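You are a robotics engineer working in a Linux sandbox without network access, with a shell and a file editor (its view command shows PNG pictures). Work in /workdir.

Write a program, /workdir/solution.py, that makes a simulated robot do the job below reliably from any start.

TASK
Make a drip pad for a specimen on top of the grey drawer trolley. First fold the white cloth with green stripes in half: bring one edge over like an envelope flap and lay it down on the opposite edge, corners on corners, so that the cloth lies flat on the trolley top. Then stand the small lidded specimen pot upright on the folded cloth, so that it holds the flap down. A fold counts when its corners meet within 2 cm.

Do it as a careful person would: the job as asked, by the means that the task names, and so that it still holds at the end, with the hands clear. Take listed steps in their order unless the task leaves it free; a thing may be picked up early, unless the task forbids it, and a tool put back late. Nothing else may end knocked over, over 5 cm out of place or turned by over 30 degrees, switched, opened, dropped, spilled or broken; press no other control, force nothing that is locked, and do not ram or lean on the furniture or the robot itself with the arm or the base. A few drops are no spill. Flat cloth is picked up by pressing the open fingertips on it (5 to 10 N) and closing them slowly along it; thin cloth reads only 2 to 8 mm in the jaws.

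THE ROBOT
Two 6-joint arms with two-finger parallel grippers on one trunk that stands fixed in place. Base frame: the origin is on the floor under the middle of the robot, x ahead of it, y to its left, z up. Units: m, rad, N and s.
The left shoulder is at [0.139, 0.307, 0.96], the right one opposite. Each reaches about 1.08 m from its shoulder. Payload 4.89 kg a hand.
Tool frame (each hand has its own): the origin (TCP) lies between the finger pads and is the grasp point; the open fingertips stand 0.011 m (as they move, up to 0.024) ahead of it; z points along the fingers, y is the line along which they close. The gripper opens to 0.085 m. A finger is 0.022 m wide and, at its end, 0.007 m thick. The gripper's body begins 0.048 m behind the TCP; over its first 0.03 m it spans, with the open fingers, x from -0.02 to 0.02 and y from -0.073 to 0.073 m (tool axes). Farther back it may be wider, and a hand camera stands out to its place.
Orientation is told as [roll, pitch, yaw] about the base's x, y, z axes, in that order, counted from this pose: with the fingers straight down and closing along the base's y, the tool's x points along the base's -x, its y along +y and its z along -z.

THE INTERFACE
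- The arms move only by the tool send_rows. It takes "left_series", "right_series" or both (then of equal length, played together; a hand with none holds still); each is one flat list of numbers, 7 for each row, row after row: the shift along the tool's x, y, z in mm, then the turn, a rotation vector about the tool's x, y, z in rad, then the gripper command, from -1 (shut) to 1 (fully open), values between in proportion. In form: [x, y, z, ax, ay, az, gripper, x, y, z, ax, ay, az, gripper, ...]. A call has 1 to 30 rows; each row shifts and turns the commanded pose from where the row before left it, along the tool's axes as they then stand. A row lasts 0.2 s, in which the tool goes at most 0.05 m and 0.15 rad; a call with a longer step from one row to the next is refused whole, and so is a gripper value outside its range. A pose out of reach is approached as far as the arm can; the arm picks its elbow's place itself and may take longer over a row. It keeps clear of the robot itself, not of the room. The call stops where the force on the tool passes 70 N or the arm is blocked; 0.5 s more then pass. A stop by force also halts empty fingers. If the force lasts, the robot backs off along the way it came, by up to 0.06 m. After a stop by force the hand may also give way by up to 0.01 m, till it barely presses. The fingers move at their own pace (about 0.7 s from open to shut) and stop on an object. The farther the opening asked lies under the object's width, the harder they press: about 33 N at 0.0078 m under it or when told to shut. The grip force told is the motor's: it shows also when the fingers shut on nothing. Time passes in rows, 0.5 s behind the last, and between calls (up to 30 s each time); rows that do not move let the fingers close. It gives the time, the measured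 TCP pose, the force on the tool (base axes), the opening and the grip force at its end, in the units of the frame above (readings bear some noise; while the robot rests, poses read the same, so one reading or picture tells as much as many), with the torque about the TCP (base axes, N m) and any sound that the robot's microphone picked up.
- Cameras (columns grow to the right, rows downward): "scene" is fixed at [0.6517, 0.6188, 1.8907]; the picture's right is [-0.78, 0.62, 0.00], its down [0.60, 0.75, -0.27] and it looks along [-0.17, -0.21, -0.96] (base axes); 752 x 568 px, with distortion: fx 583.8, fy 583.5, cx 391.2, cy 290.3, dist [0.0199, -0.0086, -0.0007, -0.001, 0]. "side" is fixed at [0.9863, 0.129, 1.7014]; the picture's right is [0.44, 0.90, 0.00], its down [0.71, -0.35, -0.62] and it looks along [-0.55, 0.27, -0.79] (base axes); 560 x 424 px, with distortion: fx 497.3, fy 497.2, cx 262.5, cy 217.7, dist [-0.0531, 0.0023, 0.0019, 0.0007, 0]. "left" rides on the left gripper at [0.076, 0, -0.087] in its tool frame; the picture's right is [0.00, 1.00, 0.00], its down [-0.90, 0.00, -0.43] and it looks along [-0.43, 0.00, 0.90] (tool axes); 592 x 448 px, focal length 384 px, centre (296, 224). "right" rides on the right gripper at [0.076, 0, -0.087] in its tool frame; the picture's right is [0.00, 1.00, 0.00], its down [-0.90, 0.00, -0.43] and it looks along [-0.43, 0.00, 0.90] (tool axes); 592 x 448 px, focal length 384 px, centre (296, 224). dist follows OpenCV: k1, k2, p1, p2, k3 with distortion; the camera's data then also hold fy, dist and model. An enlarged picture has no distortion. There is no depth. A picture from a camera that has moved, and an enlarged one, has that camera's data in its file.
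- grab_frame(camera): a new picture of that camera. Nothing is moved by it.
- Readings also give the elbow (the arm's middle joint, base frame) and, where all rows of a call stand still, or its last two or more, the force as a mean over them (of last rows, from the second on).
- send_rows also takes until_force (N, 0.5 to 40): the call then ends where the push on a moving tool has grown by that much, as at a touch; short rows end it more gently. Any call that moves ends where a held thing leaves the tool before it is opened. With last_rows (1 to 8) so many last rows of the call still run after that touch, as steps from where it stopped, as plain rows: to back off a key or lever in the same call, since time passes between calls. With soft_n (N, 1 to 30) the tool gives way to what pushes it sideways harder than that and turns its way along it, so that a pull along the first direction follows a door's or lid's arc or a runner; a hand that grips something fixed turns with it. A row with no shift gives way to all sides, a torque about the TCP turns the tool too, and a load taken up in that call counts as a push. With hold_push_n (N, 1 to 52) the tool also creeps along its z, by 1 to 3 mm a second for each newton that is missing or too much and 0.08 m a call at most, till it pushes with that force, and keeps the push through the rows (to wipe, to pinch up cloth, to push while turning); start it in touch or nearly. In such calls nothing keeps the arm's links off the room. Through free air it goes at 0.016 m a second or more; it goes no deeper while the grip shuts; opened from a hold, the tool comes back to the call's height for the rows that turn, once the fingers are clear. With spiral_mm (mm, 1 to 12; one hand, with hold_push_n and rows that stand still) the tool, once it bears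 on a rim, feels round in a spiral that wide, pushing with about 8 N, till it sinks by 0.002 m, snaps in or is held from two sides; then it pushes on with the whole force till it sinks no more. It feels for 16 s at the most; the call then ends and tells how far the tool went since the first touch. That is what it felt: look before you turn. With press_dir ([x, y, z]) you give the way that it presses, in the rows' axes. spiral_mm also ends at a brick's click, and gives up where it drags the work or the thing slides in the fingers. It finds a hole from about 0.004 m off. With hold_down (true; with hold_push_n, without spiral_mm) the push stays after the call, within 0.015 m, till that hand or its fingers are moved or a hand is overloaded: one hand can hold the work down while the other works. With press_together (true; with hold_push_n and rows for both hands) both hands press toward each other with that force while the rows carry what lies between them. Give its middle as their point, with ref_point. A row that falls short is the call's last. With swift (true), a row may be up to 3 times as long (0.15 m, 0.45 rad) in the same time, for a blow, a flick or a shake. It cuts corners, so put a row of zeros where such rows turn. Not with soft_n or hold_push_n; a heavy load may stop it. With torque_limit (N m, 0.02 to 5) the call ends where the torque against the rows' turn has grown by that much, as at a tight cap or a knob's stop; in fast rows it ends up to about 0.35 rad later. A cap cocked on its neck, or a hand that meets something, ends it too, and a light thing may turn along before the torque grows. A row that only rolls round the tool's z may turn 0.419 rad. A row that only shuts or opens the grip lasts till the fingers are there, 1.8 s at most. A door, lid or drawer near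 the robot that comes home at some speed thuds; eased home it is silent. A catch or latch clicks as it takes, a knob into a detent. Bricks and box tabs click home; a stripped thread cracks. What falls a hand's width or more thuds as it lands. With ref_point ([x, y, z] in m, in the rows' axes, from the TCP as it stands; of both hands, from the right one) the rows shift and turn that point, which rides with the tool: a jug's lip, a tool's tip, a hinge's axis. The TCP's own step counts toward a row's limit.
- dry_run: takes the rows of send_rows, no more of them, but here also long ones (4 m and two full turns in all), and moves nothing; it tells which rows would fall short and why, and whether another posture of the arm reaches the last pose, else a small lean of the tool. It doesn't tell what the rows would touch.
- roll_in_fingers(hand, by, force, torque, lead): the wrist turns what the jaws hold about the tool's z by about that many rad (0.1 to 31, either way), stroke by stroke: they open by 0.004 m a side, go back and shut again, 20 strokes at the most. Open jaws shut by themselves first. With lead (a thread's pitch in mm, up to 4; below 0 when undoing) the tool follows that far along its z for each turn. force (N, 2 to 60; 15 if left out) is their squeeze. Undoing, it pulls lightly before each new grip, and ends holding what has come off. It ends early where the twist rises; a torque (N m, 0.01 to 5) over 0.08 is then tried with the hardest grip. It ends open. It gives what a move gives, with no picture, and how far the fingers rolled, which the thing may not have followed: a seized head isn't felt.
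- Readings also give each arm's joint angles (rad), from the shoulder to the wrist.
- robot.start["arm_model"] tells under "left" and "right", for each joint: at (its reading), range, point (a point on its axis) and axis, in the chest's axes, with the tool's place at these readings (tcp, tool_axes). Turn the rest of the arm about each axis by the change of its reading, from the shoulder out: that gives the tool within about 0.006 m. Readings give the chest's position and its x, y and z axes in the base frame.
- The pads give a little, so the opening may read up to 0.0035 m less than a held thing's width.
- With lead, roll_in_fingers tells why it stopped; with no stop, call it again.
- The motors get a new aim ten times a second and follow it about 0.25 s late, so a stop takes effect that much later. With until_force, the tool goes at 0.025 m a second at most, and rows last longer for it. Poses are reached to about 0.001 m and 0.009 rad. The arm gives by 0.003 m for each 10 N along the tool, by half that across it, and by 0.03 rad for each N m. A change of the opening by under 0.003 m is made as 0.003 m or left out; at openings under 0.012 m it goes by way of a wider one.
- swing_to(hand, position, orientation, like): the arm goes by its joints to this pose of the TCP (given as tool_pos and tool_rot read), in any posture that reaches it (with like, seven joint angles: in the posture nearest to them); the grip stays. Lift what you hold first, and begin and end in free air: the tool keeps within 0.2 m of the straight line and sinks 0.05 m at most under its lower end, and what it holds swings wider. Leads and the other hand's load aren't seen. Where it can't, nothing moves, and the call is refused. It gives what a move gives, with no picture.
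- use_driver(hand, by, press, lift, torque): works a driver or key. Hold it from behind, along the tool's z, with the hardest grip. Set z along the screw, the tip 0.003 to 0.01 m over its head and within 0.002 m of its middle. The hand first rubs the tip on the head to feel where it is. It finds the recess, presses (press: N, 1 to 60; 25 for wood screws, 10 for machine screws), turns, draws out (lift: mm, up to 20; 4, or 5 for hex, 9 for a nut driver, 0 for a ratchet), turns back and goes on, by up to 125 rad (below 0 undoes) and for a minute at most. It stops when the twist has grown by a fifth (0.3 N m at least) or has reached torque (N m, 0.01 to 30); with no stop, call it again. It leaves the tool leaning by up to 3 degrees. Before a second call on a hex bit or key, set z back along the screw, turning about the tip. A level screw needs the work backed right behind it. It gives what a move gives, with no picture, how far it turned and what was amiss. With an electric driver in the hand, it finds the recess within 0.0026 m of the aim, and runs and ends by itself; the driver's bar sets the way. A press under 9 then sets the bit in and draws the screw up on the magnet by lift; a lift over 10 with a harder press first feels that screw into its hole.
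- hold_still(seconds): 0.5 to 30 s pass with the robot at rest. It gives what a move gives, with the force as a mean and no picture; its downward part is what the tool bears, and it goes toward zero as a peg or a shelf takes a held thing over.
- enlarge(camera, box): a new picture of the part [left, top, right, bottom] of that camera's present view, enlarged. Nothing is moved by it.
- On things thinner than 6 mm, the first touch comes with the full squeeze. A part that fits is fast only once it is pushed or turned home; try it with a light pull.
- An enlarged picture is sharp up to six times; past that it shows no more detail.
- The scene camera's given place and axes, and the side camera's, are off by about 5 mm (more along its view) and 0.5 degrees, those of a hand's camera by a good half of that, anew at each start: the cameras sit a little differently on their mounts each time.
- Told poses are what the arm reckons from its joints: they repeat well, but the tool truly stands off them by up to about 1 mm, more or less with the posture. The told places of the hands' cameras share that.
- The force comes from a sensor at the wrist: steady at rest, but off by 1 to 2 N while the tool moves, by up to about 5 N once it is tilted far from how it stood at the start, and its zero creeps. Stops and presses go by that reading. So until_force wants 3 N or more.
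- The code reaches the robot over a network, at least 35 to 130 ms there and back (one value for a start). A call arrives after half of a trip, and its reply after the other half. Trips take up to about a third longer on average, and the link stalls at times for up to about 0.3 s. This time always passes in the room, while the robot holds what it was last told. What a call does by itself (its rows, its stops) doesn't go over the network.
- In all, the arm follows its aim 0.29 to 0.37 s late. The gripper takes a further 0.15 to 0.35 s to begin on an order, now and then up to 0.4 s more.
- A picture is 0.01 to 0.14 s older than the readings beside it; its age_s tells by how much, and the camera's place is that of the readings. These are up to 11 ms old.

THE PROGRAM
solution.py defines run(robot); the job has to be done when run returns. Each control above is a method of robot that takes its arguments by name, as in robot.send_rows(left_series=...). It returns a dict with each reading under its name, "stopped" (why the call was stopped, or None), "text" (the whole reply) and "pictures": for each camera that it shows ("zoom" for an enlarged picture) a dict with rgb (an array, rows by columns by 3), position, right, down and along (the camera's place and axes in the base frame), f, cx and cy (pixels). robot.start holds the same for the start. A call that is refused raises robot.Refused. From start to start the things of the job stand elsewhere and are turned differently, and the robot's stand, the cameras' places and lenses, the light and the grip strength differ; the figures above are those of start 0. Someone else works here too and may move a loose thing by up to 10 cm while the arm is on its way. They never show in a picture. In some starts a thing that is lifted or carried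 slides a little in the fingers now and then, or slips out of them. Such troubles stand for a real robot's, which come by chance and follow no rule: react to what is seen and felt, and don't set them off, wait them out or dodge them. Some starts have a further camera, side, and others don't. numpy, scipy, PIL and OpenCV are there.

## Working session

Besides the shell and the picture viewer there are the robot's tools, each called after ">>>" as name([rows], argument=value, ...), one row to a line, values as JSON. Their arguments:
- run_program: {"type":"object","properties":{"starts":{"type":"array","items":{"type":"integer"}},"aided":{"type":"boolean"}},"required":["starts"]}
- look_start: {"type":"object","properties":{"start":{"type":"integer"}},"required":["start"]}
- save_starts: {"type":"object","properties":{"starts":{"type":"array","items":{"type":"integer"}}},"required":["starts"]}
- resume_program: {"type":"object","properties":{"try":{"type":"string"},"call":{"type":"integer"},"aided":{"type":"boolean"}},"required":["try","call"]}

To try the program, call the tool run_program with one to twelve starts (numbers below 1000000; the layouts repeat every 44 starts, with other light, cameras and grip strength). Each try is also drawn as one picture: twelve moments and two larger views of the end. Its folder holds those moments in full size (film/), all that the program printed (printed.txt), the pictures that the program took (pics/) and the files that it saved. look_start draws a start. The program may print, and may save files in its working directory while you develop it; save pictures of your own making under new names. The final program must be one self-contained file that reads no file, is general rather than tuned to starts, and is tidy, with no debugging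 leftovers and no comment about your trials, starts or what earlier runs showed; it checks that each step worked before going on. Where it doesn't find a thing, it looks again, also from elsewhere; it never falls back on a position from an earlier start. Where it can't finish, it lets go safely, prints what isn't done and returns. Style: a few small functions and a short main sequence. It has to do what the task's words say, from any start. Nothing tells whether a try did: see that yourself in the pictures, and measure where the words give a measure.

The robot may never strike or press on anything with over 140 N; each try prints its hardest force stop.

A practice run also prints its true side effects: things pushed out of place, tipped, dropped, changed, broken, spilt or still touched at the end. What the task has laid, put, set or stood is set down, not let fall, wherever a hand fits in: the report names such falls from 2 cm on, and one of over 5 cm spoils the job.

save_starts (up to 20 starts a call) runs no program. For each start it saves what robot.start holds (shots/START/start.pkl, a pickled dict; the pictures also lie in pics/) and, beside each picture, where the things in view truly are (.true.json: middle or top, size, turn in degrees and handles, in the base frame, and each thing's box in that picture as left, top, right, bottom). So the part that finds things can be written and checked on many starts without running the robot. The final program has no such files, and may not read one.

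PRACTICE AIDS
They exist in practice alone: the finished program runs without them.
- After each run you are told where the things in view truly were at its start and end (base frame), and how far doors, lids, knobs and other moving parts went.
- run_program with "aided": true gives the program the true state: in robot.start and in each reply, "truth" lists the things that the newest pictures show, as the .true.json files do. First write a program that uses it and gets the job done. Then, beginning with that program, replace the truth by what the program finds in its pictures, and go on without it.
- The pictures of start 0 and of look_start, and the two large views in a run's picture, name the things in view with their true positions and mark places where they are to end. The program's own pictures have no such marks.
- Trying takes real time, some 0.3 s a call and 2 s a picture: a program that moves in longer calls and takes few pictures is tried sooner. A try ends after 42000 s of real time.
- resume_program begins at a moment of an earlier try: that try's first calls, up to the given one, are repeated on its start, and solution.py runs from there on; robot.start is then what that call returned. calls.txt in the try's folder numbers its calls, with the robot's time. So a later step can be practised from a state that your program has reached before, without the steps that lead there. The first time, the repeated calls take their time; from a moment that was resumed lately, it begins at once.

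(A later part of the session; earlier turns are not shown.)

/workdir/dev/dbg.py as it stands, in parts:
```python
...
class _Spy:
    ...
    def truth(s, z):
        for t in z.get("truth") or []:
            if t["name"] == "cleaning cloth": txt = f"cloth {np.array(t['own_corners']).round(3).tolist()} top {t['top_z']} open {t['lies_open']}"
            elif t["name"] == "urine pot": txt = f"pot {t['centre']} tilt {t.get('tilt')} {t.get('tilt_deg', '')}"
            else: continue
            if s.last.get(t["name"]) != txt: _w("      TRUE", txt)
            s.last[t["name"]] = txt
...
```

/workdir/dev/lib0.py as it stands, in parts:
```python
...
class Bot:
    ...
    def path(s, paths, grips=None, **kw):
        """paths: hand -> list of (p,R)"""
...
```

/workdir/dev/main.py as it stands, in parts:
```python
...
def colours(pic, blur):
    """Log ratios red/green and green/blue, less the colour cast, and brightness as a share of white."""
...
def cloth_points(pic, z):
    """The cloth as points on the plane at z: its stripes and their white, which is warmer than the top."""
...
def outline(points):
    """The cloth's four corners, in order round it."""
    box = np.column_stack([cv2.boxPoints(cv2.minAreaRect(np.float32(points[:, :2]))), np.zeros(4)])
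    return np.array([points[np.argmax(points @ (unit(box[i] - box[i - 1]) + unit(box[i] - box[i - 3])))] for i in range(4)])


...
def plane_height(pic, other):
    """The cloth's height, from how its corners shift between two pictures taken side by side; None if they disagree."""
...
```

View /workdir/runs/035_start330/film.png

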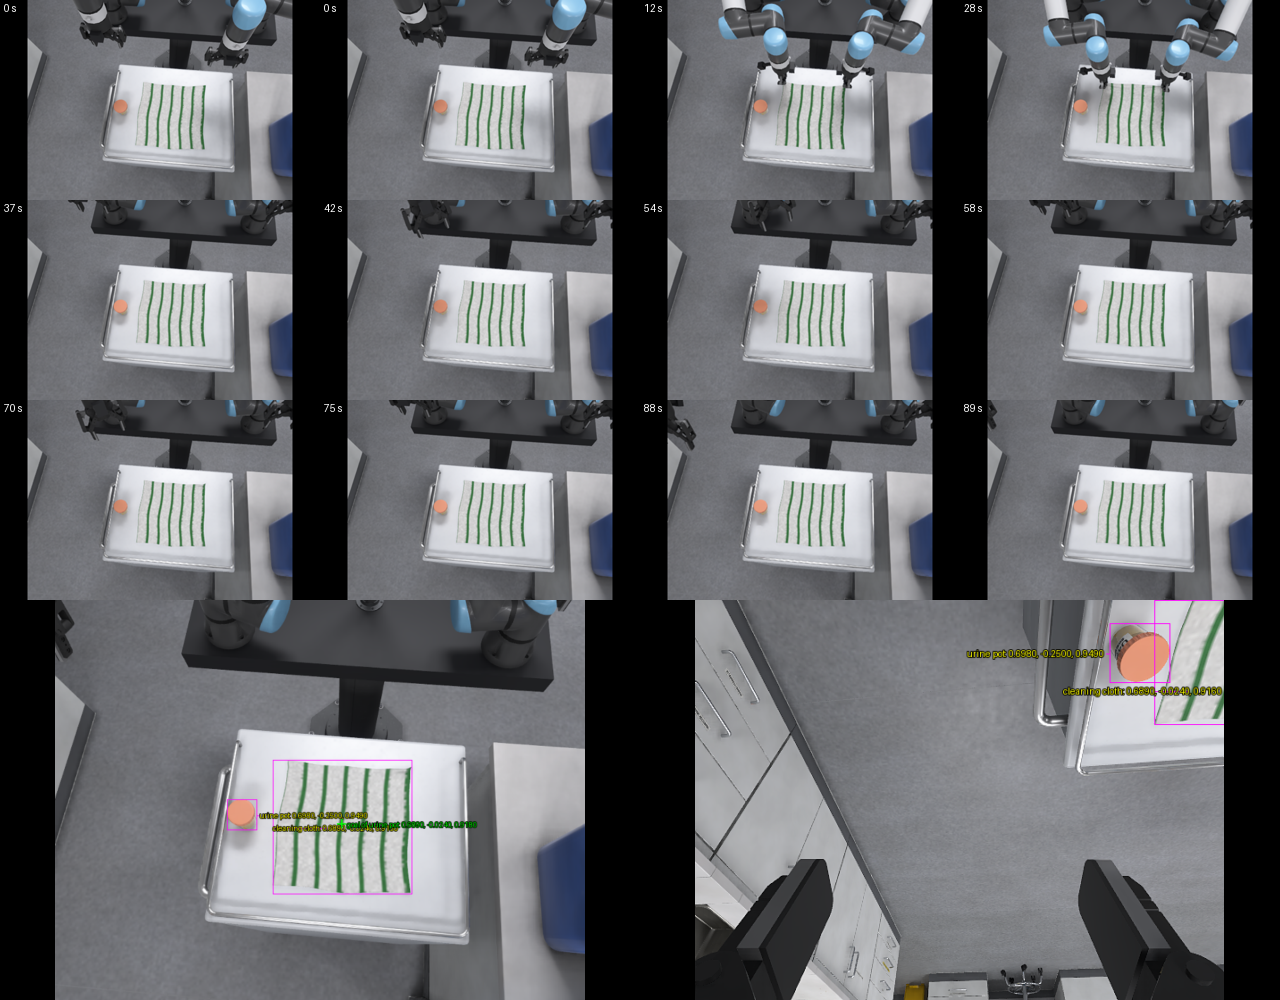

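```bash
cd /workdir && cat runs/035_start330/calls.txt | cut -c1-170; ls runs/035_start330 runs/035_start330/pics | head -100; ls dev; cat dev/gap.py; cat dev/dbg.py
```

```text
1 0.2 s grab_frame
2 2.4 s send_rows
3 4.4 s send_rows
4 4.5 s grab_frame
5 5.8 s send_rows
6 6.0 s grab_frame
7 6.8 s dry_run
8 9.9 s send_rows
9 10.1 s grab_frame
10 10.4 s grab_frame
11 12.1 s send_rows
12 14.9 s send_rows
13 15.1 s grab_frame
14 15.4 s grab_frame
15 17.0 s send_rows
16 28.3 s send_rows
17 29.6 s send_rows
18 30.8 s send_rows
19 32.3 s send_rows
20 33.9 s send_rows
21 37.2 s send_rows
22 37.3 s grab_frame
23 38.5 s send_rows
24 40.2 s send_rows
25 40.3 s grab_frame
26 41.7 s send_rows
27 41.8 s grab_frame
28 42.4 s grab_frame
29 43.6 s send_rows
30 44.9 s send_rows
31 45.1 s grab_frame
32 46.4 s send_rows
33 46.6 s grab_frame
34 47.0 s grab_frame
35 48.1 s send_rows
36 49.5 s send_rows
37 49.7 s grab_frame
38 51.0 s send_rows
39 51.1 s grab_frame
40 51.7 s grab_frame
41 52.8 s send_rows
42 54.1 s send_rows
43 54.2 s grab_frame
44 55.5 s send_rows
45 55.7 s grab_frame
46 57.8 s send_rows
47 57.9 s grab_frame
48 59.1 s send_rows
49 61.1 s send_rows
50 61.2 s grab_frame
51 62.5 s send_rows
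52 62.6 s grab_frame
53 65.0 s send_rows
54 65.1 s grab_frame
55 67.2 s send_rows
56 68.5 s send_rows
57 68.6 s grab_frame
58 70.0 s send_rows
59 70.1 s grab_frame
60 72.5 s send_rows
61 72.6 s grab_frame
62 74.8 s send_rows
63 74.9 s grab_frame
64 76.0 s send_rows
65 77.9 s send_rows
66 78.0 s grab_frame
67 79.4 s send_rows
68 79.5 s grab_frame
69 81.1 s send_rows
70 81.2 s grab_frame
71 82.3 s send_rows
72 83.4 s send_rows
73 83.5 s grab_frame
74 84.9 s send_rows
75 85.0 s grab_frame
76 87.5 s send_rows
77 87.7 s grab_frame
78 89.1 s send_rows
runs/035_start330:
calls.txt
film
film.png
pics
printed.txt
solution.py

runs/035_start330/pics:
000_left.json
000_left.png
000_right.json
000_right.png
000_scene.json
000_scene.png
000_side.json
000_side.png
001_scene.json
001_scene.png
004_right.json
004_right.png
007_right.json
007_right.png
010_left.json
010_left.png
011_right.json
011_right.png
015_left.json
015_left.png
016_right.json
016_right.png
026_scene.json
026_scene.png
029_right.json
029_right.png
031_right.json
031_right.png
032_side.json
032_side.png
036_right.json
036_right.png
038_right.json
038_right.png
039_right.json
039_right.png
043_right.json
043_right.png
045_right.json
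045_right.png
046_left.json
046_left.png
050_right.json
050_right.png
052_right.json
052_right.png
054_scene.json
054_scene.png
057_right.json
057_right.png
059_right.json
059_right.png
062_left.json
062_left.png
065_right.json
065_right.png
067_right.json
067_right.png
070_left.json
070_left.png
072_scene.json
072_scene.png
075_right.json
075_right.png
077_right.json
077_right.png
080_right.json
080_right.png
083_right.json
083_right.png
085_right.json
085_right.png
088_right.json
088_right.png
a1.py
a2.py
a3.py
a4.py
c1.py
dbg.py
e1.py
e2.py
e3.py
e4.py
ends.py
f1.py
gap.py
h1.py
lib0.py
m.png
m0.png
m1.png
m2.png
m3.png
main.py
main_v1.py
main_v2.py
mont.py
off.py
p1.py
p2.py
p3.py
reach.py
reg.py
rel.py
rel_w0.py
rel_w1.py
rel_w2.py
res.sh
sh.py
spy2.py
sum.py
summ.py
t1.py
t2.py
t3.py
t4.py
t5.py
t6.py
t7.py
vis.py
wd.py
x.py
x1.py
x2.py
x3.py
x4.py
x5.py
"""Corner gaps from pasted end corners."""
import sys,json,numpy as np
for line in sys.stdin:
    if not line.strip(): continue
    s,rest=line.split(' ',1); K=np.array(json.loads(rest))
    g=min([(np.linalg.norm(K[0]-K[3]),np.linalg.norm(K[1]-K[2])),(np.linalg.norm(K[0]-K[1]),np.linalg.norm(K[3]-K[2]))],key=max)
    print(s,'%.1f %.1f'%(1000*g[0],1000*g[1]))


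# ================================================================ dev wrapper
import functools as _ft, traceback as _tb
np.set_printoptions(precision=3, suppress=True, linewidth=220)
_log = open("log.txt", "w")
_state = {"arms": None, "depth": 0}
def _w(*a):
    print("  " * _state["depth"] + " ".join(str(x) for x in a), file=_log, flush=True)
def _short(v):
    if isinstance(v, Arms): return ""
    if isinstance(v, Fold): return f"corners {_short(v.corner)} across {v.across} len {v.length:.3f} shear {v.shear:.4f} draw {v.draw:.3f} cost {v.cost:.2f} in {[h for h in HANDS if v.camera[h] @ v.outward[h] < 0]}"
    if isinstance(v, dict) and "rgb" in v: return "<pic>"
    if isinstance(v, dict): return "{" + ", ".join(f"{k[0]}:{_short(x)}" for k, x in v.items()) + "}"
    if isinstance(v, np.ndarray): return f"<{v.shape}>" if v.size > 12 or v.shape == (3, 3) else str(v).replace("\n", "")
    if isinstance(v, (tuple, list)): return "(" + ", ".join(_short(x) for x in v) + ")"
    if isinstance(v, (float, np.floating)): return f"{v:.4f}"
    return str(v)
def _trace(name, args=False):
    f = globals().get(name)
    if f is None: return
    @_ft.wraps(f)
    def g(*a, **k):
        if not args: _w(">", name)
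        _state["depth"] += 1
        try: r = f(*a, **k)
        finally: _state["depth"] -= 1
        _w("<", name, _short(a[1:]) if args else "", "=", _short(r))
        return r
    globals()[name] = g
for _n in ("find_cloth plan_fold touch_corners pick_up_edge lay_flap fold_gaps find_pot grip_pot move_pot stand_pot "
           "find_pad check_fold unfold let_go fold_cloth clear_cloth check_pad smooth_flap pad_shape slide_corner").split(): _trace(_n)
for _n in "plane_height flat_corners outline corner_near pot_in".split(): _trace(_n, True)
_trace("pinch_spot")
class _Spy:
    def __init__(s, r): s.r, s.start, s.Refused, s.n, s.k, s.last = r, r.start, r.Refused, 0, 0, {}
    def truth(s, z):
        for t in z.get("truth") or []:
            if t["name"] == "cleaning cloth": txt = f"cloth {np.array(t['own_corners']).round(3).tolist()} top {t['top_z']} open {t['lies_open']}"
            elif t["name"] == "urine pot": txt = f"pot {t['centre']} tilt {t.get('tilt')} {t.get('tilt_deg', '')}"
            else: continue
            if s.last.get(t["name"]) != txt: _w("      TRUE", txt)
            s.last[t["name"]] = txt
    def __getattr__(s, name):
        f = getattr(s.r, name)
        def g(**k):
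            s.n += 1
            try: z = f(**k)
            except Exception as e:
                _w(f"#{s.n}", name, "REFUSED", e); raise
            if name in ("send_rows", "hold_still", "swing_to"):
                t = f"#{s.n} t={z['clock']:.1f} " + " ".join(f"{a}={b}" for a, b in k.items() if "series" not in a)
                for h in HANDS:
                    if h + "_series" in k or name != "send_rows":
                        ax = Rotation.from_euler("xyz", z[h + "_tool_rot"]).as_matrix() @ np.diag([-1, 1, -1])
                        t += f" {h[0].upper()} {np.array(z[h + '_tool_pos']) + FINGERTIP * ax[:, 2]} ln{np.degrees(np.arccos(min(1, -ax[2, 2]))):.0f} F{np.array(z[h + '_ft_force']).round(0)} w{1000 * z[h + '_gripper_width']:.1f} el{z[h + '_elbow'][2]:.2f}"
                if z["stopped"]: t += " STOP " + z["stopped"][:70]
                for key in ("leant", "would meet", "fell short", "thud", "sound", "heard"):
                    if key in z["text"]: i = z["text"].index(key); t += " TEXT[" + z["text"][max(0, i - 40):i + 80].replace("\n", " ") + "]"
                _w(t)
            elif name == "dry_run": _w(f"#{s.n} dry", z["text"][:200].replace("\n", " "))
            else:
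                _w(f"#{s.n}", name, k); s.truth(z)
            return z
        return g
_run = run
def run(robot):
    spy = _Spy(robot); spy.truth(robot.start)
    try: _run(spy)
    except Exception:
        _w(_tb.format_exc()); raise
    if "truth" in robot.start: spy.grab_frame(camera="scene")
```

```bash
cd /workdir && cat dev/vis.py | head -40; cat > dev/y1.py <<'EOF'
import sys, json, glob, numpy as np, cv2
sys.path.insert(0, '/workdir/dev')
from PIL import Image
import main as M
np.set_printoptions(precision=3, suppress=True, linewidth=200)
def load(p):
    d = json.load(open(p + '.json'))
    pic = {k: (np.array(v) if isinstance(v, list) else v) for k, v in d.items()}
    pic['rgb'] = np.array(Image.open(p + '.png').convert('RGB'))
    return pic
if __name__ == '__main__':
    D = 'runs/035_start330/pics/'
    print(json.load(open(D + '029_right.json')))
    for a, b in [('004', '007'), ('029', '031'), ('036', '038'), ('043', '045'), ('050', '052'), ('057', '059'), ('065', '067'), ('075', '077'), ('083', '085')]:
        p, q = load(D + a + '_right'), load(D + b + '_right')
        s = [M.cloth_points(v, 0.9) for v in (p, q)]
        o = [M.outline(x) for x in s]
        print(a, b, 'h', M.plane_height(p, q))
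        print(o[0][:, :2].tolist(), '\n', (o[1] - o[0])[:, :2].round(3).tolist())
        c = M.outline(M.cloth_points(p, 0.917))
        print('   sides', np.linalg.norm(c - np.roll(c, 1, axis=0), axis=1), c[:, :2].round(3).tolist())
EOF
python3 dev/y1.py
```

```text
import cv2
import numpy as np
from scipy.spatial import cKDTree
UP = np.array([0.0, 0.0, 1.0])
POT_HEIGHT, LID_WIDTH, LID_HEIGHT = 0.069, 0.058, 0.013

def unit(v):
    return v / np.linalg.norm(v)

def on_plane(pic, pixels, z):
    """Where the rays through these pixels (column, row) meet the level plane at height z."""
    lens = np.array([[pic["f"], 0, pic["cx"]], [0, pic.get("fy", pic["f"]), pic["cy"]], [0, 0, 1]])
    xy = cv2.undistortPoints(np.float64(pixels).reshape(-1, 1, 2), lens, np.float64(pic.get("dist", [0] * 5)))[:, 0]
    rays = xy[:, :1] * pic["right"] + xy[:, 1:] * pic["down"] + pic["along"]
    rays = rays[rays[:, 2] < -0.1]
    return pic["position"] + rays * (z - pic["position"][2]) / rays[:, 2:]

def colours(pic):
    """Log red, green and blue with the colour cast taken out, and brightness as a share of white."""
    rgb = cv2.GaussianBlur(np.float32(pic["rgb"]), (0, 0), 0.8) + 4
    light = rgb.mean(axis=2) / np.percentile(rgb.mean(axis=2), 95)
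    log = np.log(rgb)
    tint = log - log.mean(axis=2, keepdims=True)
    return *np.moveaxis(log - np.median(tint[light > 0.6], axis=0), 2, 0), light

def stripe_pixels(pic):
    """The green pixels that lie on white: the cloth's stripes, which run out to all four corners."""
    red, green, blue, light = colours(pic)
    greenness = np.minimum(green - red, green - blue)
    on_white = cv2.morphologyEx(light, cv2.MORPH_CLOSE, np.ones((41, 41))) > 0.55
    mask = (greenness > 0.035 / np.clip(light, 0.1, 0.7)) & (greenness > 0.4 * cv2.dilate(greenness, np.ones((7, 7)))) & on_white
    _, labels, stats, _ = cv2.connectedComponentsWithStats(np.uint8(mask))
    return np.argwhere(mask & (stats[labels, cv2.CC_STAT_AREA] >= 12))[:, ::-1]

def cloth_points(pic, z):
    """The largest group of stripe points, laid on the plane at height z."""
    pixels = stripe_pixels(pic)
    if len(pixels) < 100:
        return np.zeros((0, 3))
    points = on_plane(pic, pixels, z)
{'position': [0.3807, -0.2095, 1.3212], 'right': [-0.5396, 0.8419, -0.0069], 'down': [0.6044, 0.3931, 0.6931], 'along': [0.5861, 0.3699, -0.7208], 'f': 383.9, 'cx': 296.0, 'cy': 224.0, 'age_s': 0.128}
004 007 h 0.9161728524528416
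[[0.5508216802030093, 0.13987645096471799], [0.5562993356398385, -0.17833442567463698], [0.8853362538841688, -0.18155472644890042], [0.8634305245809253, 0.138623387774555]] 
 [[-0.005, 0.001], [-0.002, 0.004], [0.001, 0.005], [0.018, 0.018]]
   sides [0.3   0.305 0.315 0.311] [[0.544, 0.126], [0.55, -0.179], [0.865, -0.186], [0.844, 0.125]]
029 031 h 0.9088497093803527
[[0.5440543826238481, 0.13856883577227222], [0.5462237676455053, -0.1758302144583997], [0.8870452068803913, -0.16344391690628624], [0.806948581943365, 0.1836162582464276]] 
 [[-0.001, -0.31], [0.335, 0.007], [-0.008, 0.344], [-0.266, -0.041]]
   sides [0.258 0.302 0.327 0.348] [[0.537, 0.125], [0.54, -0.177], [0.866, -0.169], [0.791, 0.171]]
036 038 h None
[[0.4926670849539937, 0.14880039745362172], [0.5082914515802494, -0.1702397924973576], [0.85794474145419, -0.17308607147873903], [0.8749067863808182, 0.17790209775823446]] 
 [[0.056, -0.009], [0.035, -0.001], [-0.003, 0.005], [-0.001, 0.002]]
   sides [0.367 0.316 0.334 0.34 ] [[0.487, 0.138], [0.505, -0.177], [0.839, -0.175], [0.853, 0.165]]
043 045 h 0.8963816997181633
[[0.5425660859188843, 0.1356422568482021], [0.54469380649922, -0.17724645725015423], [0.8895130105460411, -0.15977671260784462], [0.8457016731180582, 0.1890274950666256]] 
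 [[-0.003, 0.008], [-0.003, 0.005], [-0.037, -0.011], [-0.001, -0.045]]
   sides [0.299 0.299 0.332 0.34 ] [[0.536, 0.121], [0.539, -0.178], [0.871, -0.163], [0.83, 0.175]]
050 052 h 0.8959048843670587
[[0.5439583402812268, 0.14053455070228096], [0.5447002247764643, -0.17491597361218753], [0.8860286846949543, -0.1659711034682445], [0.8219217963659629, 0.18694412702750104]] 
 [[-0.001, -0.311], [0.333, 0.009], [-0.012, 0.345], [-0.273, -0.047]]
   sides [0.278 0.3   0.327 0.35 ] [[0.536, 0.124], [0.539, -0.177], [0.866, -0.171], [0.809, 0.174]]
057 059 h 0.9205628791899039
[[0.5444541226364327, 0.13858943471796634], [0.5466283416600989, -0.17594279415427067], [0.8582883081126258, -0.1759211663384526], [0.8679244700133275, 0.18315664540325002]] 
 [[-0.004, 0.005], [-0.002, 0.004], [-0.003, 0.005], [-0.022, -0.039]]
   sides [0.312 0.302 0.299 0.348] [[0.538, 0.124], [0.54, -0.177], [0.839, -0.177], [0.846, 0.17]]
065 067 h 0.900822094929649
[[0.5428849590164648, 0.13986513610861817], [0.5449026212378114, -0.17471150166438482], [0.8587063546128451, -0.1749703760594113], [0.8677529017345155, 0.18202836765140934]] 
 [[0.005, -0.001], [-0.002, 0.004], [-0.003, 0.006], [0.006, -0.002]]
   sides [0.317 0.302 0.301 0.345] [[0.537, 0.125], [0.539, -0.177], [0.84, -0.177], [0.851, 0.168]]
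075 077 h 0.8916442893874574
[[0.5442535665952719, 0.14005588624094728], [0.545953220767299, -0.17519179233524826], [0.8869205630789612, -0.1692387260964083], [0.8177271432526018, 0.1852225507919495]] 
 [[0.005, -0.002], [-0.002, 0.002], [-0.033, -0.001], [0.029, -0.043]]
   sides [0.269 0.303 0.327 0.351] [[0.538, 0.126], [0.539, -0.177], [0.866, -0.174], [0.802, 0.171]]
083 085 h 0.8971544437478323
[[0.5418853003494348, 0.13855072265245472], [0.5442706788618927, -0.17668003105354982], [0.8853258575289931, -0.15818679231909777], [0.8415640729190231, 0.18808938425698446]] 
 [[-0.003, 0.004], [-0.002, 0.004], [-0.029, -0.013], [0.032, -0.008]]
   sides [0.29  0.303 0.328 0.338] [[0.536, 0.125], [0.539, -0.178], [0.866, -0.16], [0.822, 0.175]]
```

```bash
cd /workdir && cat > dev/y2.py <<'EOF'
import sys; sys.path.insert(0,'/workdir/dev')
from y1 import *
def project(pic, P):
    d = P - pic['position']
    z = d @ pic['along']
    return np.column_stack([pic['cx'] + pic['f'] * (d @ pic['right']) / z, pic['cy'] + pic['f'] * (d @ pic['down']) / z])
def show(pic, z):
    im = pic['rgb'].copy()
    pts = M.cloth_points(pic, z)
    if pts is not None:
        px = np.int32(np.round(project(pic, pts)))
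        px = px[(px[:,0]>=0)&(px[:,0]<im.shape[1])&(px[:,1]>=0)&(px[:,1]<im.shape[0])]
        m = np.zeros(im.shape[:2], np.uint8); m[px[:,1], px[:,0]] = 1
        m = cv2.morphologyEx(m, cv2.MORPH_CLOSE, np.ones((3,3)))
        cv2.drawContours(im, cv2.findContours(m, cv2.RETR_LIST, cv2.CHAIN_APPROX_NONE)[0], -1, (255,0,0), 1)
    return im
if __name__ == '__main__':
    D = 'runs/035_start330/pics/'
    rows = []
    for n in ['004', '029']:
        p = load(D + n + '_right')
        r, y, l = M.colours(p, 1.3)
        Y = cv2.cvtColor(np.uint8(np.clip(128 + y * 2500, 0, 255)), cv2.COLOR_GRAY2RGB)
        rows.append(np.hstack([show(p, 0.917), Y]))
    Image.fromarray(np.vstack(rows)).save('dev/m.png')
EOF
python3 dev/y2.py
```

```text
(no output)
```

View /workdir/dev/m.png

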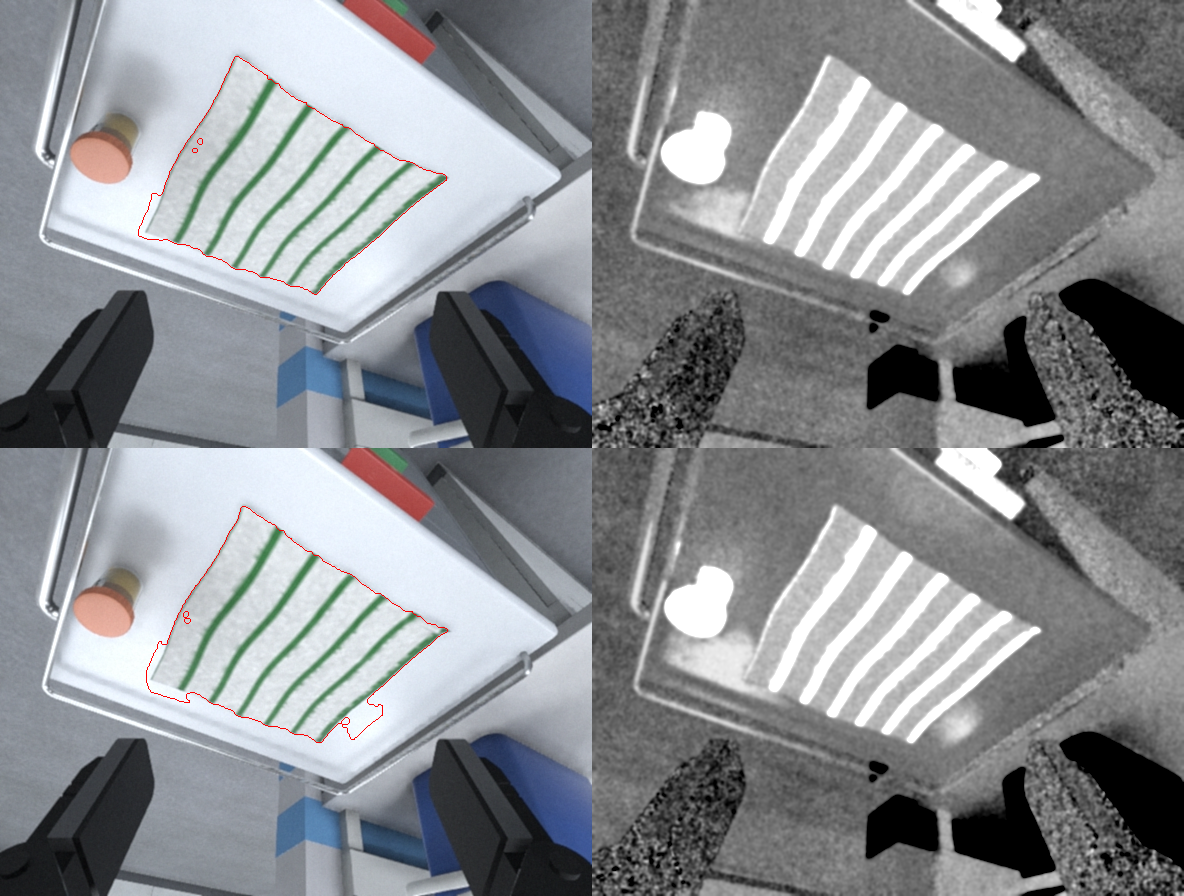

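```bash
cd /workdir && cat dev/reg.py; sed -n 14,20p runs/035_start335/calls.txt; ls runs | sed 's/_start.*//' | sort | uniq -c | tr '\n' ' '; ls shots | wc -l; ls runs/035_start335/pics | tr '\n' ' '; cat > dev/y3.py <<'EOF'
import sys; sys.path.insert(0,'/workdir/dev')
from y1 import *
p = load('runs/035_start330/pics/029_right')
b = cv2.GaussianBlur(np.float32(p['rgb']), (0,0), 1.3)
r,y,l = M.colours(p,1.3)
for (c,rw) in [(150,225),(120,205),(365,272),(355,265),(345,258),(340,240),(200,180),(230,200),(250,100),(300,60),(450,120),(400,260)]:
    print((c,rw), b[rw,c], round(float(y[rw,c]),3), round(float(r[rw,c]),3), round(float(l[rw,c]),3))
EOF
python3 dev/y3.py
```

```text
import sys,re,glob,json,numpy as np
rows=[];names=[]
V=lambda s:np.array(s.split(),float)
for pat in sys.argv[1:]:
  for d in sorted(glob.glob(f'/workdir/runs/{pat}_*')):
    if not glob.glob(d+'/log.txt'): continue
    t=open(d+'/log.txt').read(); s=d.split('/')[-1]
    C=re.findall(r'TRUE cloth (\[\[.*\]\]) top (\S+)',t)
    pl=re.findall(r'< plan_fold  = corners \{l:\[(.*?)\], r:\[(.*?)\]\} across \[(.*?)\].*draw (\S+).* in (.*)',t)
    if not C or not pl or '> lay_flap' not in t: continue
    l,r,a=[V(x) for x in pl[-1][:3]]
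    i0=t.rindex('< touch_corners'); K0=np.array(json.loads(re.findall(r'TRUE cloth (\[\[.*\]\]) top',t[:i0])[-1])); K=np.array(json.loads(C[-1][0]))
    il,ir=[np.argmin(np.linalg.norm(K0-x,axis=1)) for x in (l,r)]
    pin=re.findall(r'hold_push_n=7 L \[(.*?)\] ln(\d+).* R \[(.*?)\] ln(\d+)',t)[-1]
    m=re.search(r'L \[(.*?)\] ln(\d+) F\[[^\]]*\] w1[56]\.\d.* R \[(.*?)\] ln(\d+)',t); rel=m.groups()
    K1=np.array(json.loads(re.findall(r'TRUE cloth (\[\[.*\]\]) top',t[:m.start()])[-1]))
    for n,(h,i,j) in enumerate((('L',il,ir),('R',ir,il))):
        k=[m for m in ((i+1)%4,(i-1)%4) if m!=j][0]
        e0=(K0[i]-K0[j])*[1,1,0]; e0/=np.linalg.norm(e0); a0=a-(a@e0)*e0; a0/=np.linalg.norm(a0)
        p=V(pin[2*n])-K0[i]; ln=float(pin[2*n+1])
        bite=1000*p@a0+15; inset=-1000*p@e0-11*min(1,np.radians(ln)/0.15)
        e=(K[i]-K[j])*[1,1,0]; e/=np.linalg.norm(e); ac=a-(a@e)*e; ac/=np.linalg.norm(ac)
        g=(K[i]-K[k])*1000; tip=V(rel[2*n])
        short=1000*(K1[k]-tip)@ac; creep=1000*(K[k]-K1[k])@ac; run=1000*(K[i]-tip)@ac
        rows.append((g@ac,run,short,creep,bite,inset,ln,float(rel[2*n+1]),i%2==0,g[2])); names.append(f'{s} {h} c{i}>{k}')
R=np.array(rows,float)
print('over run short creep bite inset ln lnrel acute z')
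for i in np.argsort(R[:,0]):
    if re.search(r"start(18|62|106) ",names[i]): print(names[i].ljust(22),' '.join(f'{x:5.1f}' for x in R[i]))
print(R.mean(0).round(1),R.std(0).round(1))
for y,nm in ((1,'run'),(0,'over')):
    X=np.column_stack([np.ones(len(R)),R[:,4]-22,R[:,5]-12,R[:,6],R[:,7],R[:,8]]+([R[:,2]-21] if y==0 else []))
    c=np.linalg.lstsq(X,R[:,y],rcond=None)[0]; print(nm,'const bite inset ln lnrel acute short',c.round(2),'resid',(R[:,y]-X@c).std().round(1))
14 13.4 s grab_frame
15 14.8 s send_rows
16 26.1 s send_rows
17 27.8 s send_rows
18 29.6 s send_rows
19 31.6 s send_rows
20 31.7 s grab_frame
      1 004       3 005       4 006       6 007       2 008       1 009       1 010      12 011      12 012       1 013      12 014      10 015       4 016       1 017       6 018       1 019       1 020       1 021      10 022       8 023       1 024       1 025       1 026       1 027       1 028       1 029      10 030      12 031       1 032       4 033      12 034      12 035 44
000_left.json 000_left.png 000_right.json 000_right.png 000_scene.json 000_scene.png 000_side.json 000_side.png 001_scene.json 001_scene.png 004_left.json 004_left.png 006_left.json 006_left.png 010_left.json 010_left.png 011_right.json 011_right.png 015_left.json 015_left.png 016_right.json 016_right.png 024_left.json 024_left.png 025_right.json 025_right.png 027_left.json 027_left.png 028_right.json 028_right.png 030_left.json 030_left.png 031_right.json 031_right.png 034_left.json 034_left.png 035_right.json 035_right.png 048_left.json 048_left.png 049_right.json 049_right.png 050_scene.json 050_scene.png 055_right.json 055_right.png 066_right.json 066_right.png 068_right.json 068_right.png (150, 225) [241.111 249.723 251.908] 0.033 -0.0 1.013
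(120, 205) [247.395 254.845 254.868] 0.042 0.005 1.032
(365, 272) [243.195 252.147 254.244] 0.034 -0.001 1.022
(355, 265) [239.267 248.332 254.562] 0.018 -0.002 1.012
(345, 258) [195.55  210.048 205.513] 0.063 -0.036 0.836
(340, 240) [208.42  219.219 218.079] 0.047 -0.015 0.883
(200, 180) [200.074 205.26  208.723] 0.026 0.009 0.84
(230, 200) [210.604 216.811 220.612] 0.025 0.006 0.886
(250, 100) [216.511 221.815 226.417] 0.022 0.011 0.908
(300, 60) [235.189 244.599 254.733] 0.002 -0.004 1.002
(450, 120) [233.93  242.636 253.153] 0.0 -0.001 0.995
(400, 260) [227.018 235.57  246.223] -0.001 -0.002 0.967
```

```bash
cd /workdir && python3 dev/gap.py <<'EOF'
312 [[0.936, 0.177, 0.916], [0.952, -0.118, 0.929], [0.95, -0.137, 0.917], [0.938, 0.166, 0.917]]
320 [[0.813, 0.221, 0.917], [0.822, -0.077, 0.922], [0.827, -0.083, 0.917], [0.815, 0.219, 0.916]]
321 [[0.777, 0.186, 0.926], [0.796, -0.108, 0.916], [0.793, -0.121, 0.917], [0.78, 0.182, 0.916]]
322 [[0.873, 0.175, 0.926], [0.883, -0.122, 0.919], [0.882, -0.127, 0.917], [0.873, 0.176, 0.916]]
324 [[0.755, 0.036, 0.926], [0.773, -0.263, 0.923], [0.772, -0.269, 0.916], [0.753, 0.033, 0.916]]
325 [[0.899, 0.183, 0.926], [0.916, -0.112, 0.916], [0.914, -0.119, 0.917], [0.897, 0.184, 0.916]]
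327 [[0.878, 0.227, 0.921], [0.884, -0.069, 0.916], [0.88, -0.078, 0.916], [0.87, 0.225, 0.916]]
328 [[0.887, 0.228, 0.926], [0.894, -0.071, 0.919], [0.894, -0.077, 0.917], [0.886, 0.226, 0.916]]
334 [[0.747, 0.316, 0.926], [0.758, 0.016, 0.926], [0.765, 0.01, 0.916], [0.753, 0.313, 0.917]]
335 [[0.736, 0.187, 0.926], [0.759, -0.107, 0.919], [0.758, -0.12, 0.916], [0.741, 0.182, 0.916]]
336 [[0.827, 0.232, 0.926], [0.837, -0.068, 0.926], [0.841, -0.073, 0.916], [0.829, 0.229, 0.916]]
EOF
ls runs/035_start312/pics | grep png | tr '\n' ' '
```

```text
312 11.2 22.6
320 3.0 9.3
321 11.2 13.4
322 10.0 5.5
324 10.6 9.3
325 10.2 7.3
327 9.6 9.8
328 10.2 6.3
334 11.2 13.6
335 12.2 13.4
336 10.6 11.9
000_left.png 000_right.png 000_scene.png 000_side.png 001_scene.png 004_left.png 007_left.png 011_left.png 012_right.png 015_left.png 017_right.png 027_scene.png 030_left.png 033_left.png 036_left.png 038_right.png 041_left.png 042_right.png 051_left.png 052_right.png 054_left.png 055_right.png 058_left.png 059_right.png 061_left.png 062_right.png 076_left.png 077_right.png 078_scene.png 083_right.png 085_right.png 096_right.png 098_right.png 
```

View /workdir/runs/035_start312/film.png

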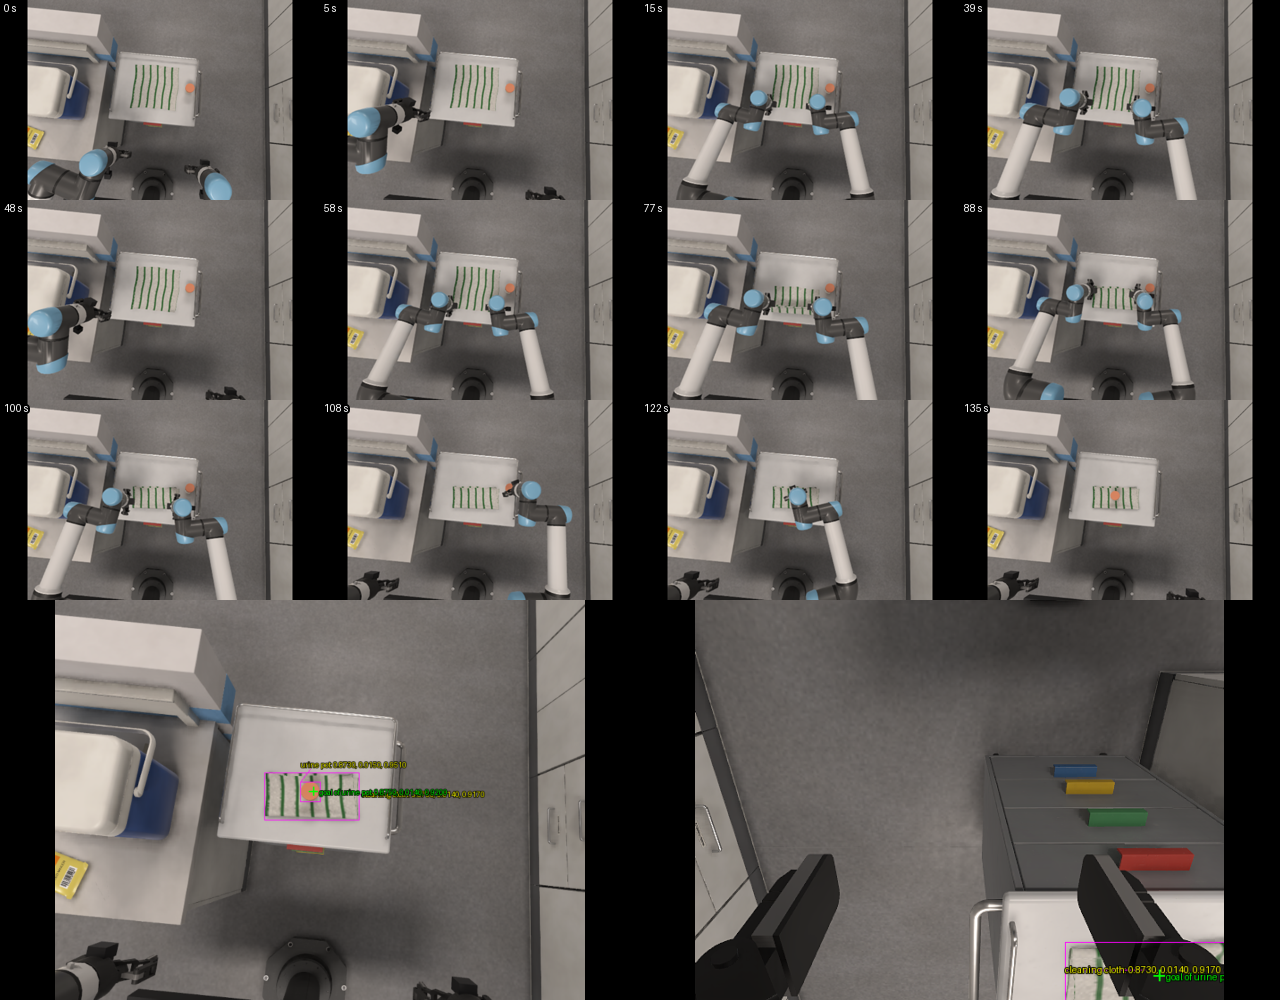

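```bash
cd /workdir && cp dev/main.py dev/main_v3.py && cat dev/main.py dev/dbg.py > solution.py && cat dev/off.py | head -40
```

```text
"""Signed offsets of flap corner from bottom corner."""
import sys,re,glob,json,numpy as np
rows=[]
for pat in sys.argv[1:]:
  for d in sorted(glob.glob(f'/workdir/runs/{pat}_*')):
    if not glob.glob(d+'/log.txt'): continue
    t=open(d+'/log.txt').read(); s=d.split('/')[-1]
    C=re.findall(r'TRUE cloth (\[\[.*\]\]) top (\S+)',t)
    pl=re.findall(r'< plan_fold  = corners \{l:\[(.*?)\], r:\[(.*?)\]\} across \[(.*?)\].*draw (\S+).* in (.*)',t)
    if not C or not pl or '> lay_flap' not in t: continue
    l,r,a=[np.array(x.split(),float) for x in pl[-1][:3]]
    i0=t.rindex('< plan_fold'); K0=np.array(json.loads(re.findall(r'TRUE cloth (\[\[.*\]\]) top',t[:i0])[-1])); K=np.array(json.loads(C[-1][0]))
    il,ir=[np.argmin(np.linalg.norm(K0-x,axis=1)) for x in (l,r)]
    out=s.ljust(14)
    for h,i,j in (('L',il,ir),('R',ir,il)):
        k=[m for m in ((i+1)%4,(i-1)%4) if m!=j][0]
        e=(K[i]-K[j])*[1,1,0]; e/=np.linalg.norm(e); ac=a-(a@e)*e; ac/=np.linalg.norm(ac)
        g=(K[i]-K[k])*1000
        out+=f' | {h} c{i}->{k} over {g@ac:5.1f} out {g@e:5.1f} z {g[2]:4.1f} = {np.linalg.norm(g):4.1f}'
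        rows.append((i,k,g@ac,g@e,g[2],np.linalg.norm(g)))
    print(out,' draw',pl[-1][3],pl[-1][4])
R=np.array(rows)
for key in sorted({(int(r[0]),int(r[1])) for r in R}):
    m=R[(R[:,0]==key[0])&(R[:,1]==key[1])]
    print(key,len(m),'mean',m[:,2:].mean(0).round(1),'sd',m[:,2:].std(0).round(1),'max',m[:,5].max().round(1))
print('all',len(R),R[:,2:].mean(0).round(1),R[:,2:].std(0).round(1),np.sort(R[:,5])[-5:].round(1))
```

>>> run_program(starts=[312,330], aided=true)

```text
start 312: the program ran to its end; ended at 97 s after 61 calls; force stops 0; side effects: none; picture: runs/036_start312/film.png
truly, at the start (base frame, m): cleaning cloth middle [0.948, 0.024, 0.916], its own corners [[0.787, 0.177, 0.917], [0.796, -0.125, 0.918], [1.099, -0.123, 0.917], [1.091, 0.179, 0.917]], 100% lying open; sample trolley top top [0.947, 0.025, 0.915], turned -90.0 degrees; urine pot middle [0.945, -0.2, 0.949], turned 0.0 degrees
truly, at the end (base frame, m): cleaning cloth middle [0.874, 0.021, 0.917], its own corners [[0.944, 0.175, 0.919], [0.954, -0.119, 0.921], [0.951, -0.125, 0.916], [0.937, 0.177, 0.917]], 52% lying open; sample trolley top top [0.947, 0.025, 0.915], turned -90.0 degrees; urine pot middle [0.876, 0.023, 0.951], turned 1.0 degrees
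truly, parts that move: top sample trolley drawer slides from 0 (shut) to 355 (open) mm: 0 at the start, 0 to 0 on the way, 0 at the end; second sample trolley drawer slides from 0 (shut) to 355 (open) mm: 0 at the start, 0 to 0 on the way, 0 at the end
By the pad's width, the left corners lie about 0.3 cm apart.
By the pad's width, the right corners lie about 0.3 cm apart.
The pot stands on the folded cloth.

start 330: the program ran to its end; ended at 112 s after 73 calls; force stops 0; side effects: none; picture: runs/036_start330/film.png
truly, at the start (base frame, m): cleaning cloth middle [0.701, -0.026, 0.916], its own corners [[0.54, 0.127, 0.917], [0.549, -0.175, 0.918], [0.852, -0.173, 0.917], [0.844, 0.129, 0.917]], 100% lying open; sample trolley top top [0.7, -0.025, 0.915], turned -90.0 degrees; urine pot middle [0.698, -0.25, 0.949], turned 0.0 degrees; top sample trolley drawer middle [0.594, -0.025, 0.783], slid to 0.0 (shut 0.0, open 0.355)
truly, at the end (base frame, m): cleaning cloth middle [0.702, -0.027, 0.917], its own corners [[0.776, 0.129, 0.922], [0.777, -0.17, 0.921], [0.777, -0.175, 0.917], [0.768, 0.127, 0.916]], 52% lying open; sample trolley top top [0.7, -0.025, 0.915], turned -90.0 degrees; urine pot middle [0.704, -0.017, 0.951], turned 0.0 degrees
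truly, parts that move: top sample trolley drawer slides from 0 (shut) to 355 (open) mm: 0 at the start, 0 to 0 on the way, 0 at the end; second sample trolley drawer slides from 0 (shut) to 355 (open) mm: 0 at the start, 0 to 0 on the way, 0 at the end
By the pad's width, the left corners lie about 0.2 cm apart.
By the pad's width, the right corners lie about 0.7 cm apart.
The pot stands on the folded cloth.
```

```bash
cd /workdir && cp dev/main.py /tmp/keep.py; sed -n 1,50p runs/035_start312/calls.txt | tr '\n' ';'; echo; cat dev/res.sh; sed -n 1,60p runs/036_start312/log.txt | cut -c1-260
```

```text
1 0.1 s grab_frame;2 1.9 s send_rows;3 3.8 s send_rows;4 3.9 s grab_frame;5 5.3 s send_rows;6 5.5 s grab_frame;7 7.0 s dry_run;8 10.4 s send_rows;9 10.5 s grab_frame;10 10.8 s grab_frame;11 12.4 s send_rows;12 15.2 s send_rows;13 15.4 s grab_frame;14 15.7 s grab_frame;15 17.4 s send_rows;16 33.1 s send_rows;17 34.5 s send_rows;18 35.7 s send_rows;19 37.3 s send_rows;20 38.9 s send_rows;21 42.2 s send_rows;22 42.4 s grab_frame;23 43.6 s send_rows;24 46.2 s send_rows;25 46.4 s grab_frame;26 47.8 s send_rows;27 48.0 s grab_frame;28 49.3 s dry_run;29 52.7 s send_rows;30 52.8 s grab_frame;31 53.1 s grab_frame;32 54.7 s send_rows;33 57.6 s send_rows;34 57.8 s grab_frame;35 58.1 s grab_frame;36 59.7 s send_rows;37 71.3 s send_rows;38 73.3 s send_rows;39 75.3 s send_rows;40 77.3 s send_rows;41 77.5 s grab_frame;42 77.8 s grab_frame;43 80.0 s send_rows;44 80.1 s grab_frame;45 80.5 s grab_frame;46 82.5 s send_rows;47 82.6 s grab_frame;48 83.0 s grab_frame;49 84.6 s send_rows;50 84.7 s grab_frame;
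#!/bin/bash
cd /workdir; grep -H RES runs/$1_*/printed.txt | sed "s/runs.$1_//; s/.printed.txt:RES//"
      TRUE cloth [[0.787, 0.177, 0.917], [0.796, -0.125, 0.918], [1.099, -0.123, 0.917], [1.091, 0.179, 0.917]] top 0.918 open 1.0
      TRUE pot [0.945, -0.2, 0.949] tilt 0 
> fold_cloth
  > find_cloth
    #1 grab_frame {'camera': 'scene'}
    < outline () = [[ 0.784  0.185  0.9  ] [ 0.788 -0.116  0.9  ] [ 1.09  -0.119  0.9  ] [ 1.089  0.184  0.9  ]]
    #2 t=1.9  R [ 0.42 -0.33  1.2 ] ln0 F[ 0.  0. -0.] w85.1 el1.36
    #3 t=3.8  L [0.7   0.138 1.24 ] ln19 F[-0.  0. -1.] w85.1 el1.37
    #4 grab_frame {'camera': 'left'}
    #5 t=5.3  L [0.741 0.229 1.241] ln19 F[-0. -0. -1.] w85.1 el1.36
    #6 grab_frame {'camera': 'left'}
      < outline () = [[ 0.795  0.18   0.9  ] [ 0.802 -0.129  0.9  ] [ 1.109 -0.13   0.9  ] [ 1.108  0.18   0.9  ]]
      < outline () = [[ 0.794  0.177  0.9  ] [ 0.803 -0.134  0.9  ] [ 1.106 -0.133  0.9  ] [ 1.106  0.176  0.9  ]]
    < plane_height (<pic>) = 0.9158
      < outline () = [[ 0.787  0.18   0.916] [ 0.794 -0.118  0.916] [ 1.09  -0.118  0.916] [ 1.089  0.18   0.916]]
    < flat_corners (0.9158) = [[ 0.787  0.18   0.916] [ 0.794 -0.118  0.916] [ 1.09  -0.118  0.916] [ 1.089  0.18   0.916]]
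  < find_cloth  = ([[ 0.787  0.18   0.916] [ 0.794 -0.118  0.916] [ 1.09  -0.118  0.916] [ 1.089  0.18   0.916]], 1.3200)
  > plan_fold
    #7 dry every row is in reach
  < plan_fold  = corners {l:[0.787 0.18  0.916], r:[ 0.794 -0.118  0.916]} across [1.    0.023 0.   ] len 0.298 shear -0.0067 draw 0.149 cost 0.34 in []
  > pick_up_edge
    > touch_corners
      #8 t=10.4  L [0.788 0.168 1.016] ln2 F[-0.  0. -0.] w30.1 el1.30 R [ 0.794 -0.107  1.017] ln7 F[-0.  0.  0.] w30.1 el1.29
      > pinch_spot
        #9 grab_frame {'camera': 'left'}
        < corner_near ([0.787 0.18  0.916], [-1.023  0.977  0.   ], 0.0400) = [0.788 0.18  0.916]
      < pinch_spot  = [0.795 0.168 0.916]
      > pinch_spot
        #10 grab_frame {'camera': 'right'}
        < corner_near ([ 0.794 -0.118  0.916], [-0.977 -1.023 -0.   ], 0.0400) = [ 0.797 -0.124  0.916]
      < pinch_spot  = [ 0.804 -0.112  0.916]
      #11 t=12.4  L [0.796 0.169 0.961] ln0 F[-0.  0. -0.] w30.1 el1.28 R [ 0.804 -0.112  0.961] ln0 F[-0.  0.  0.] w30.1 el1.26
      #12 t=15.3 until_force=3 L [0.796 0.168 0.917] ln0 F[-0.  0. -0.] w30.1 el1.28 R [ 0.804 -0.112  0.917] ln0 F[ 0. -0.  1.] w30.4 el1.25 STOP stopped in row 11 (right hand): the force on the tool changed by as mu
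      > pinch_spot
        #13 grab_frame {'camera': 'left'}
        < corner_near ([0.788 0.18  0.916], [-1.023  0.977  0.   ], 0.0400) = [0.787 0.182 0.918]
      < pinch_spot  = [0.794 0.17  0.918]
      > pinch_spot
        #14 grab_frame {'camera': 'right'}
        < corner_near ([ 0.797 -0.124  0.916], [-0.977 -1.023 -0.   ], 0.0400) = [ 0.797 -0.125  0.918]
      < pinch_spot  = [ 0.804 -0.113  0.918]
    < touch_corners  = True
    #15 t=17.4 hold_push_n=7 L [0.795 0.168 0.915] ln1 F[ 0.  1. 10.] w30.1 el1.28 R [ 0.804 -0.112  0.917] ln0 F[-0. -0.  6.] w30.4 el1.25
    #16 t=33.2 hold_push_n=7 L [0.795 0.168 0.916] ln0 F[-1.  1.  7.] w2.3 el1.27 R [ 0.804 -0.112  0.917] ln0 F[-0.  0.  7.] w2.3 el1.25
    #17 t=35.0  L [0.805 0.168 0.953] ln0 F[-0. -0. -0.] w2.0 el1.27 R [ 0.815 -0.112  0.953] ln5 F[-0.  0. -0.] w2.3 el1.27
  < pick_up_edge  = {l:[0.795 0.168 0.918], r:[ 0.804 -0.112  0.918]}
  > lay_flap
    #18 t=37.0  L [0.735 0.167 1.043] ln0 F[ 0.  0. -0.] w2.0 el1.32 R [ 0.744 -0.113  1.042] ln1 F[ 0.  0. -0.] w2.3 el1.31
    #19 t=39.1  L [0.799 0.166 1.014] ln4 F[-0. -1. -1.] w2.0 el1.30 R [ 0.808 -0.115  1.015] ln8 F[-1.  0.  0.] w2.3 el1.29
    #20 grab_frame {'camera': 'left'}
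          TRUE cloth [[0.799, 0.17, 1.019], [0.804, -0.12, 1.008], [0.945, -0.127, 0.917], [0.938, 0.175, 0.917]] top 1.022 open 0.62
    < corner_near ([0.935 0.178 0.918], [0.977 1.023 0.   ], 0.0500) = [0.936 0.178 0.918]
    #21 grab_frame {'camera': 'right'}
    < corner_near ([ 0.945 -0.129  0.918], [ 1.023 -0.977  0.   ], 0.0500) = [ 0.947 -0.128  0.918]
    #22 t=41.5  L [0.853 0.166 0.998] ln12 F[-1. -0. -0.] w2.0 el1.28 R [ 0.863 -0.113  0.998] ln17 F[-0.  1.  0.] w2.0 el1.27
    #23 grab_frame {'camera': 'left'}
          TRUE cloth [[0.852, 0.172, 1.001], [0.86, -0.118, 0.99], [0.945, -0.127, 0.917], [0.938, 0.175, 0.917]] top 1.006 open 0.52
    < corner_near ([0.936 0.178 0.918], [0.977 1.023 0.   ], 0.0400) = [0.938 0.177 0.918]
    #24 grab_frame {'camera': 'right'}
          TRUE cloth [[0.852, 0.172, 1.002], [0.86, -0.118, 0.99], [0.945, -0.127, 0.917], [0.938, 0.175, 0.917]] top 1.006 open 0.52
```

```bash
cd /workdir && python3 - <<'EOF'
s = open('dev/dbg.py').read()
if 'resumed' not in s:
    s = s.replace('''    spy = _Spy(robot); spy.truth(robot.start)
''', '''    spy = _Spy(robot)
    if not all(c in robot.start.get("pictures", {}) for c in ("left", "right", "scene")):  # resumed
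        pics = {}
        for c in ("left", "right", "scene"):
            z = robot.grab_frame(camera=c); pics[c] = z["pictures"][c]
        spy.start = dict(z, pictures=pics)
    spy.truth(spy.start)
''')
    open('dev/dbg.py', 'w').write(s)
EOF
cat dev/main.py dev/dbg.py > solution.py; tail -15 dev/dbg.py
```

```text
            return z
        return g
_run = run
def run(robot):
    spy = _Spy(robot)
    if not all(c in robot.start.get("pictures", {}) for c in ("left", "right", "scene")):  # resumed
        pics = {}
        for c in ("left", "right", "scene"):
            z = robot.grab_frame(camera=c); pics[c] = z["pictures"][c]
        spy.start = dict(z, pictures=pics)
    spy.truth(spy.start)
    try: _run(spy)
    except Exception:
        _w(_tb.format_exc()); raise
    if "truth" in robot.start: spy.grab_frame(camera="scene")
```

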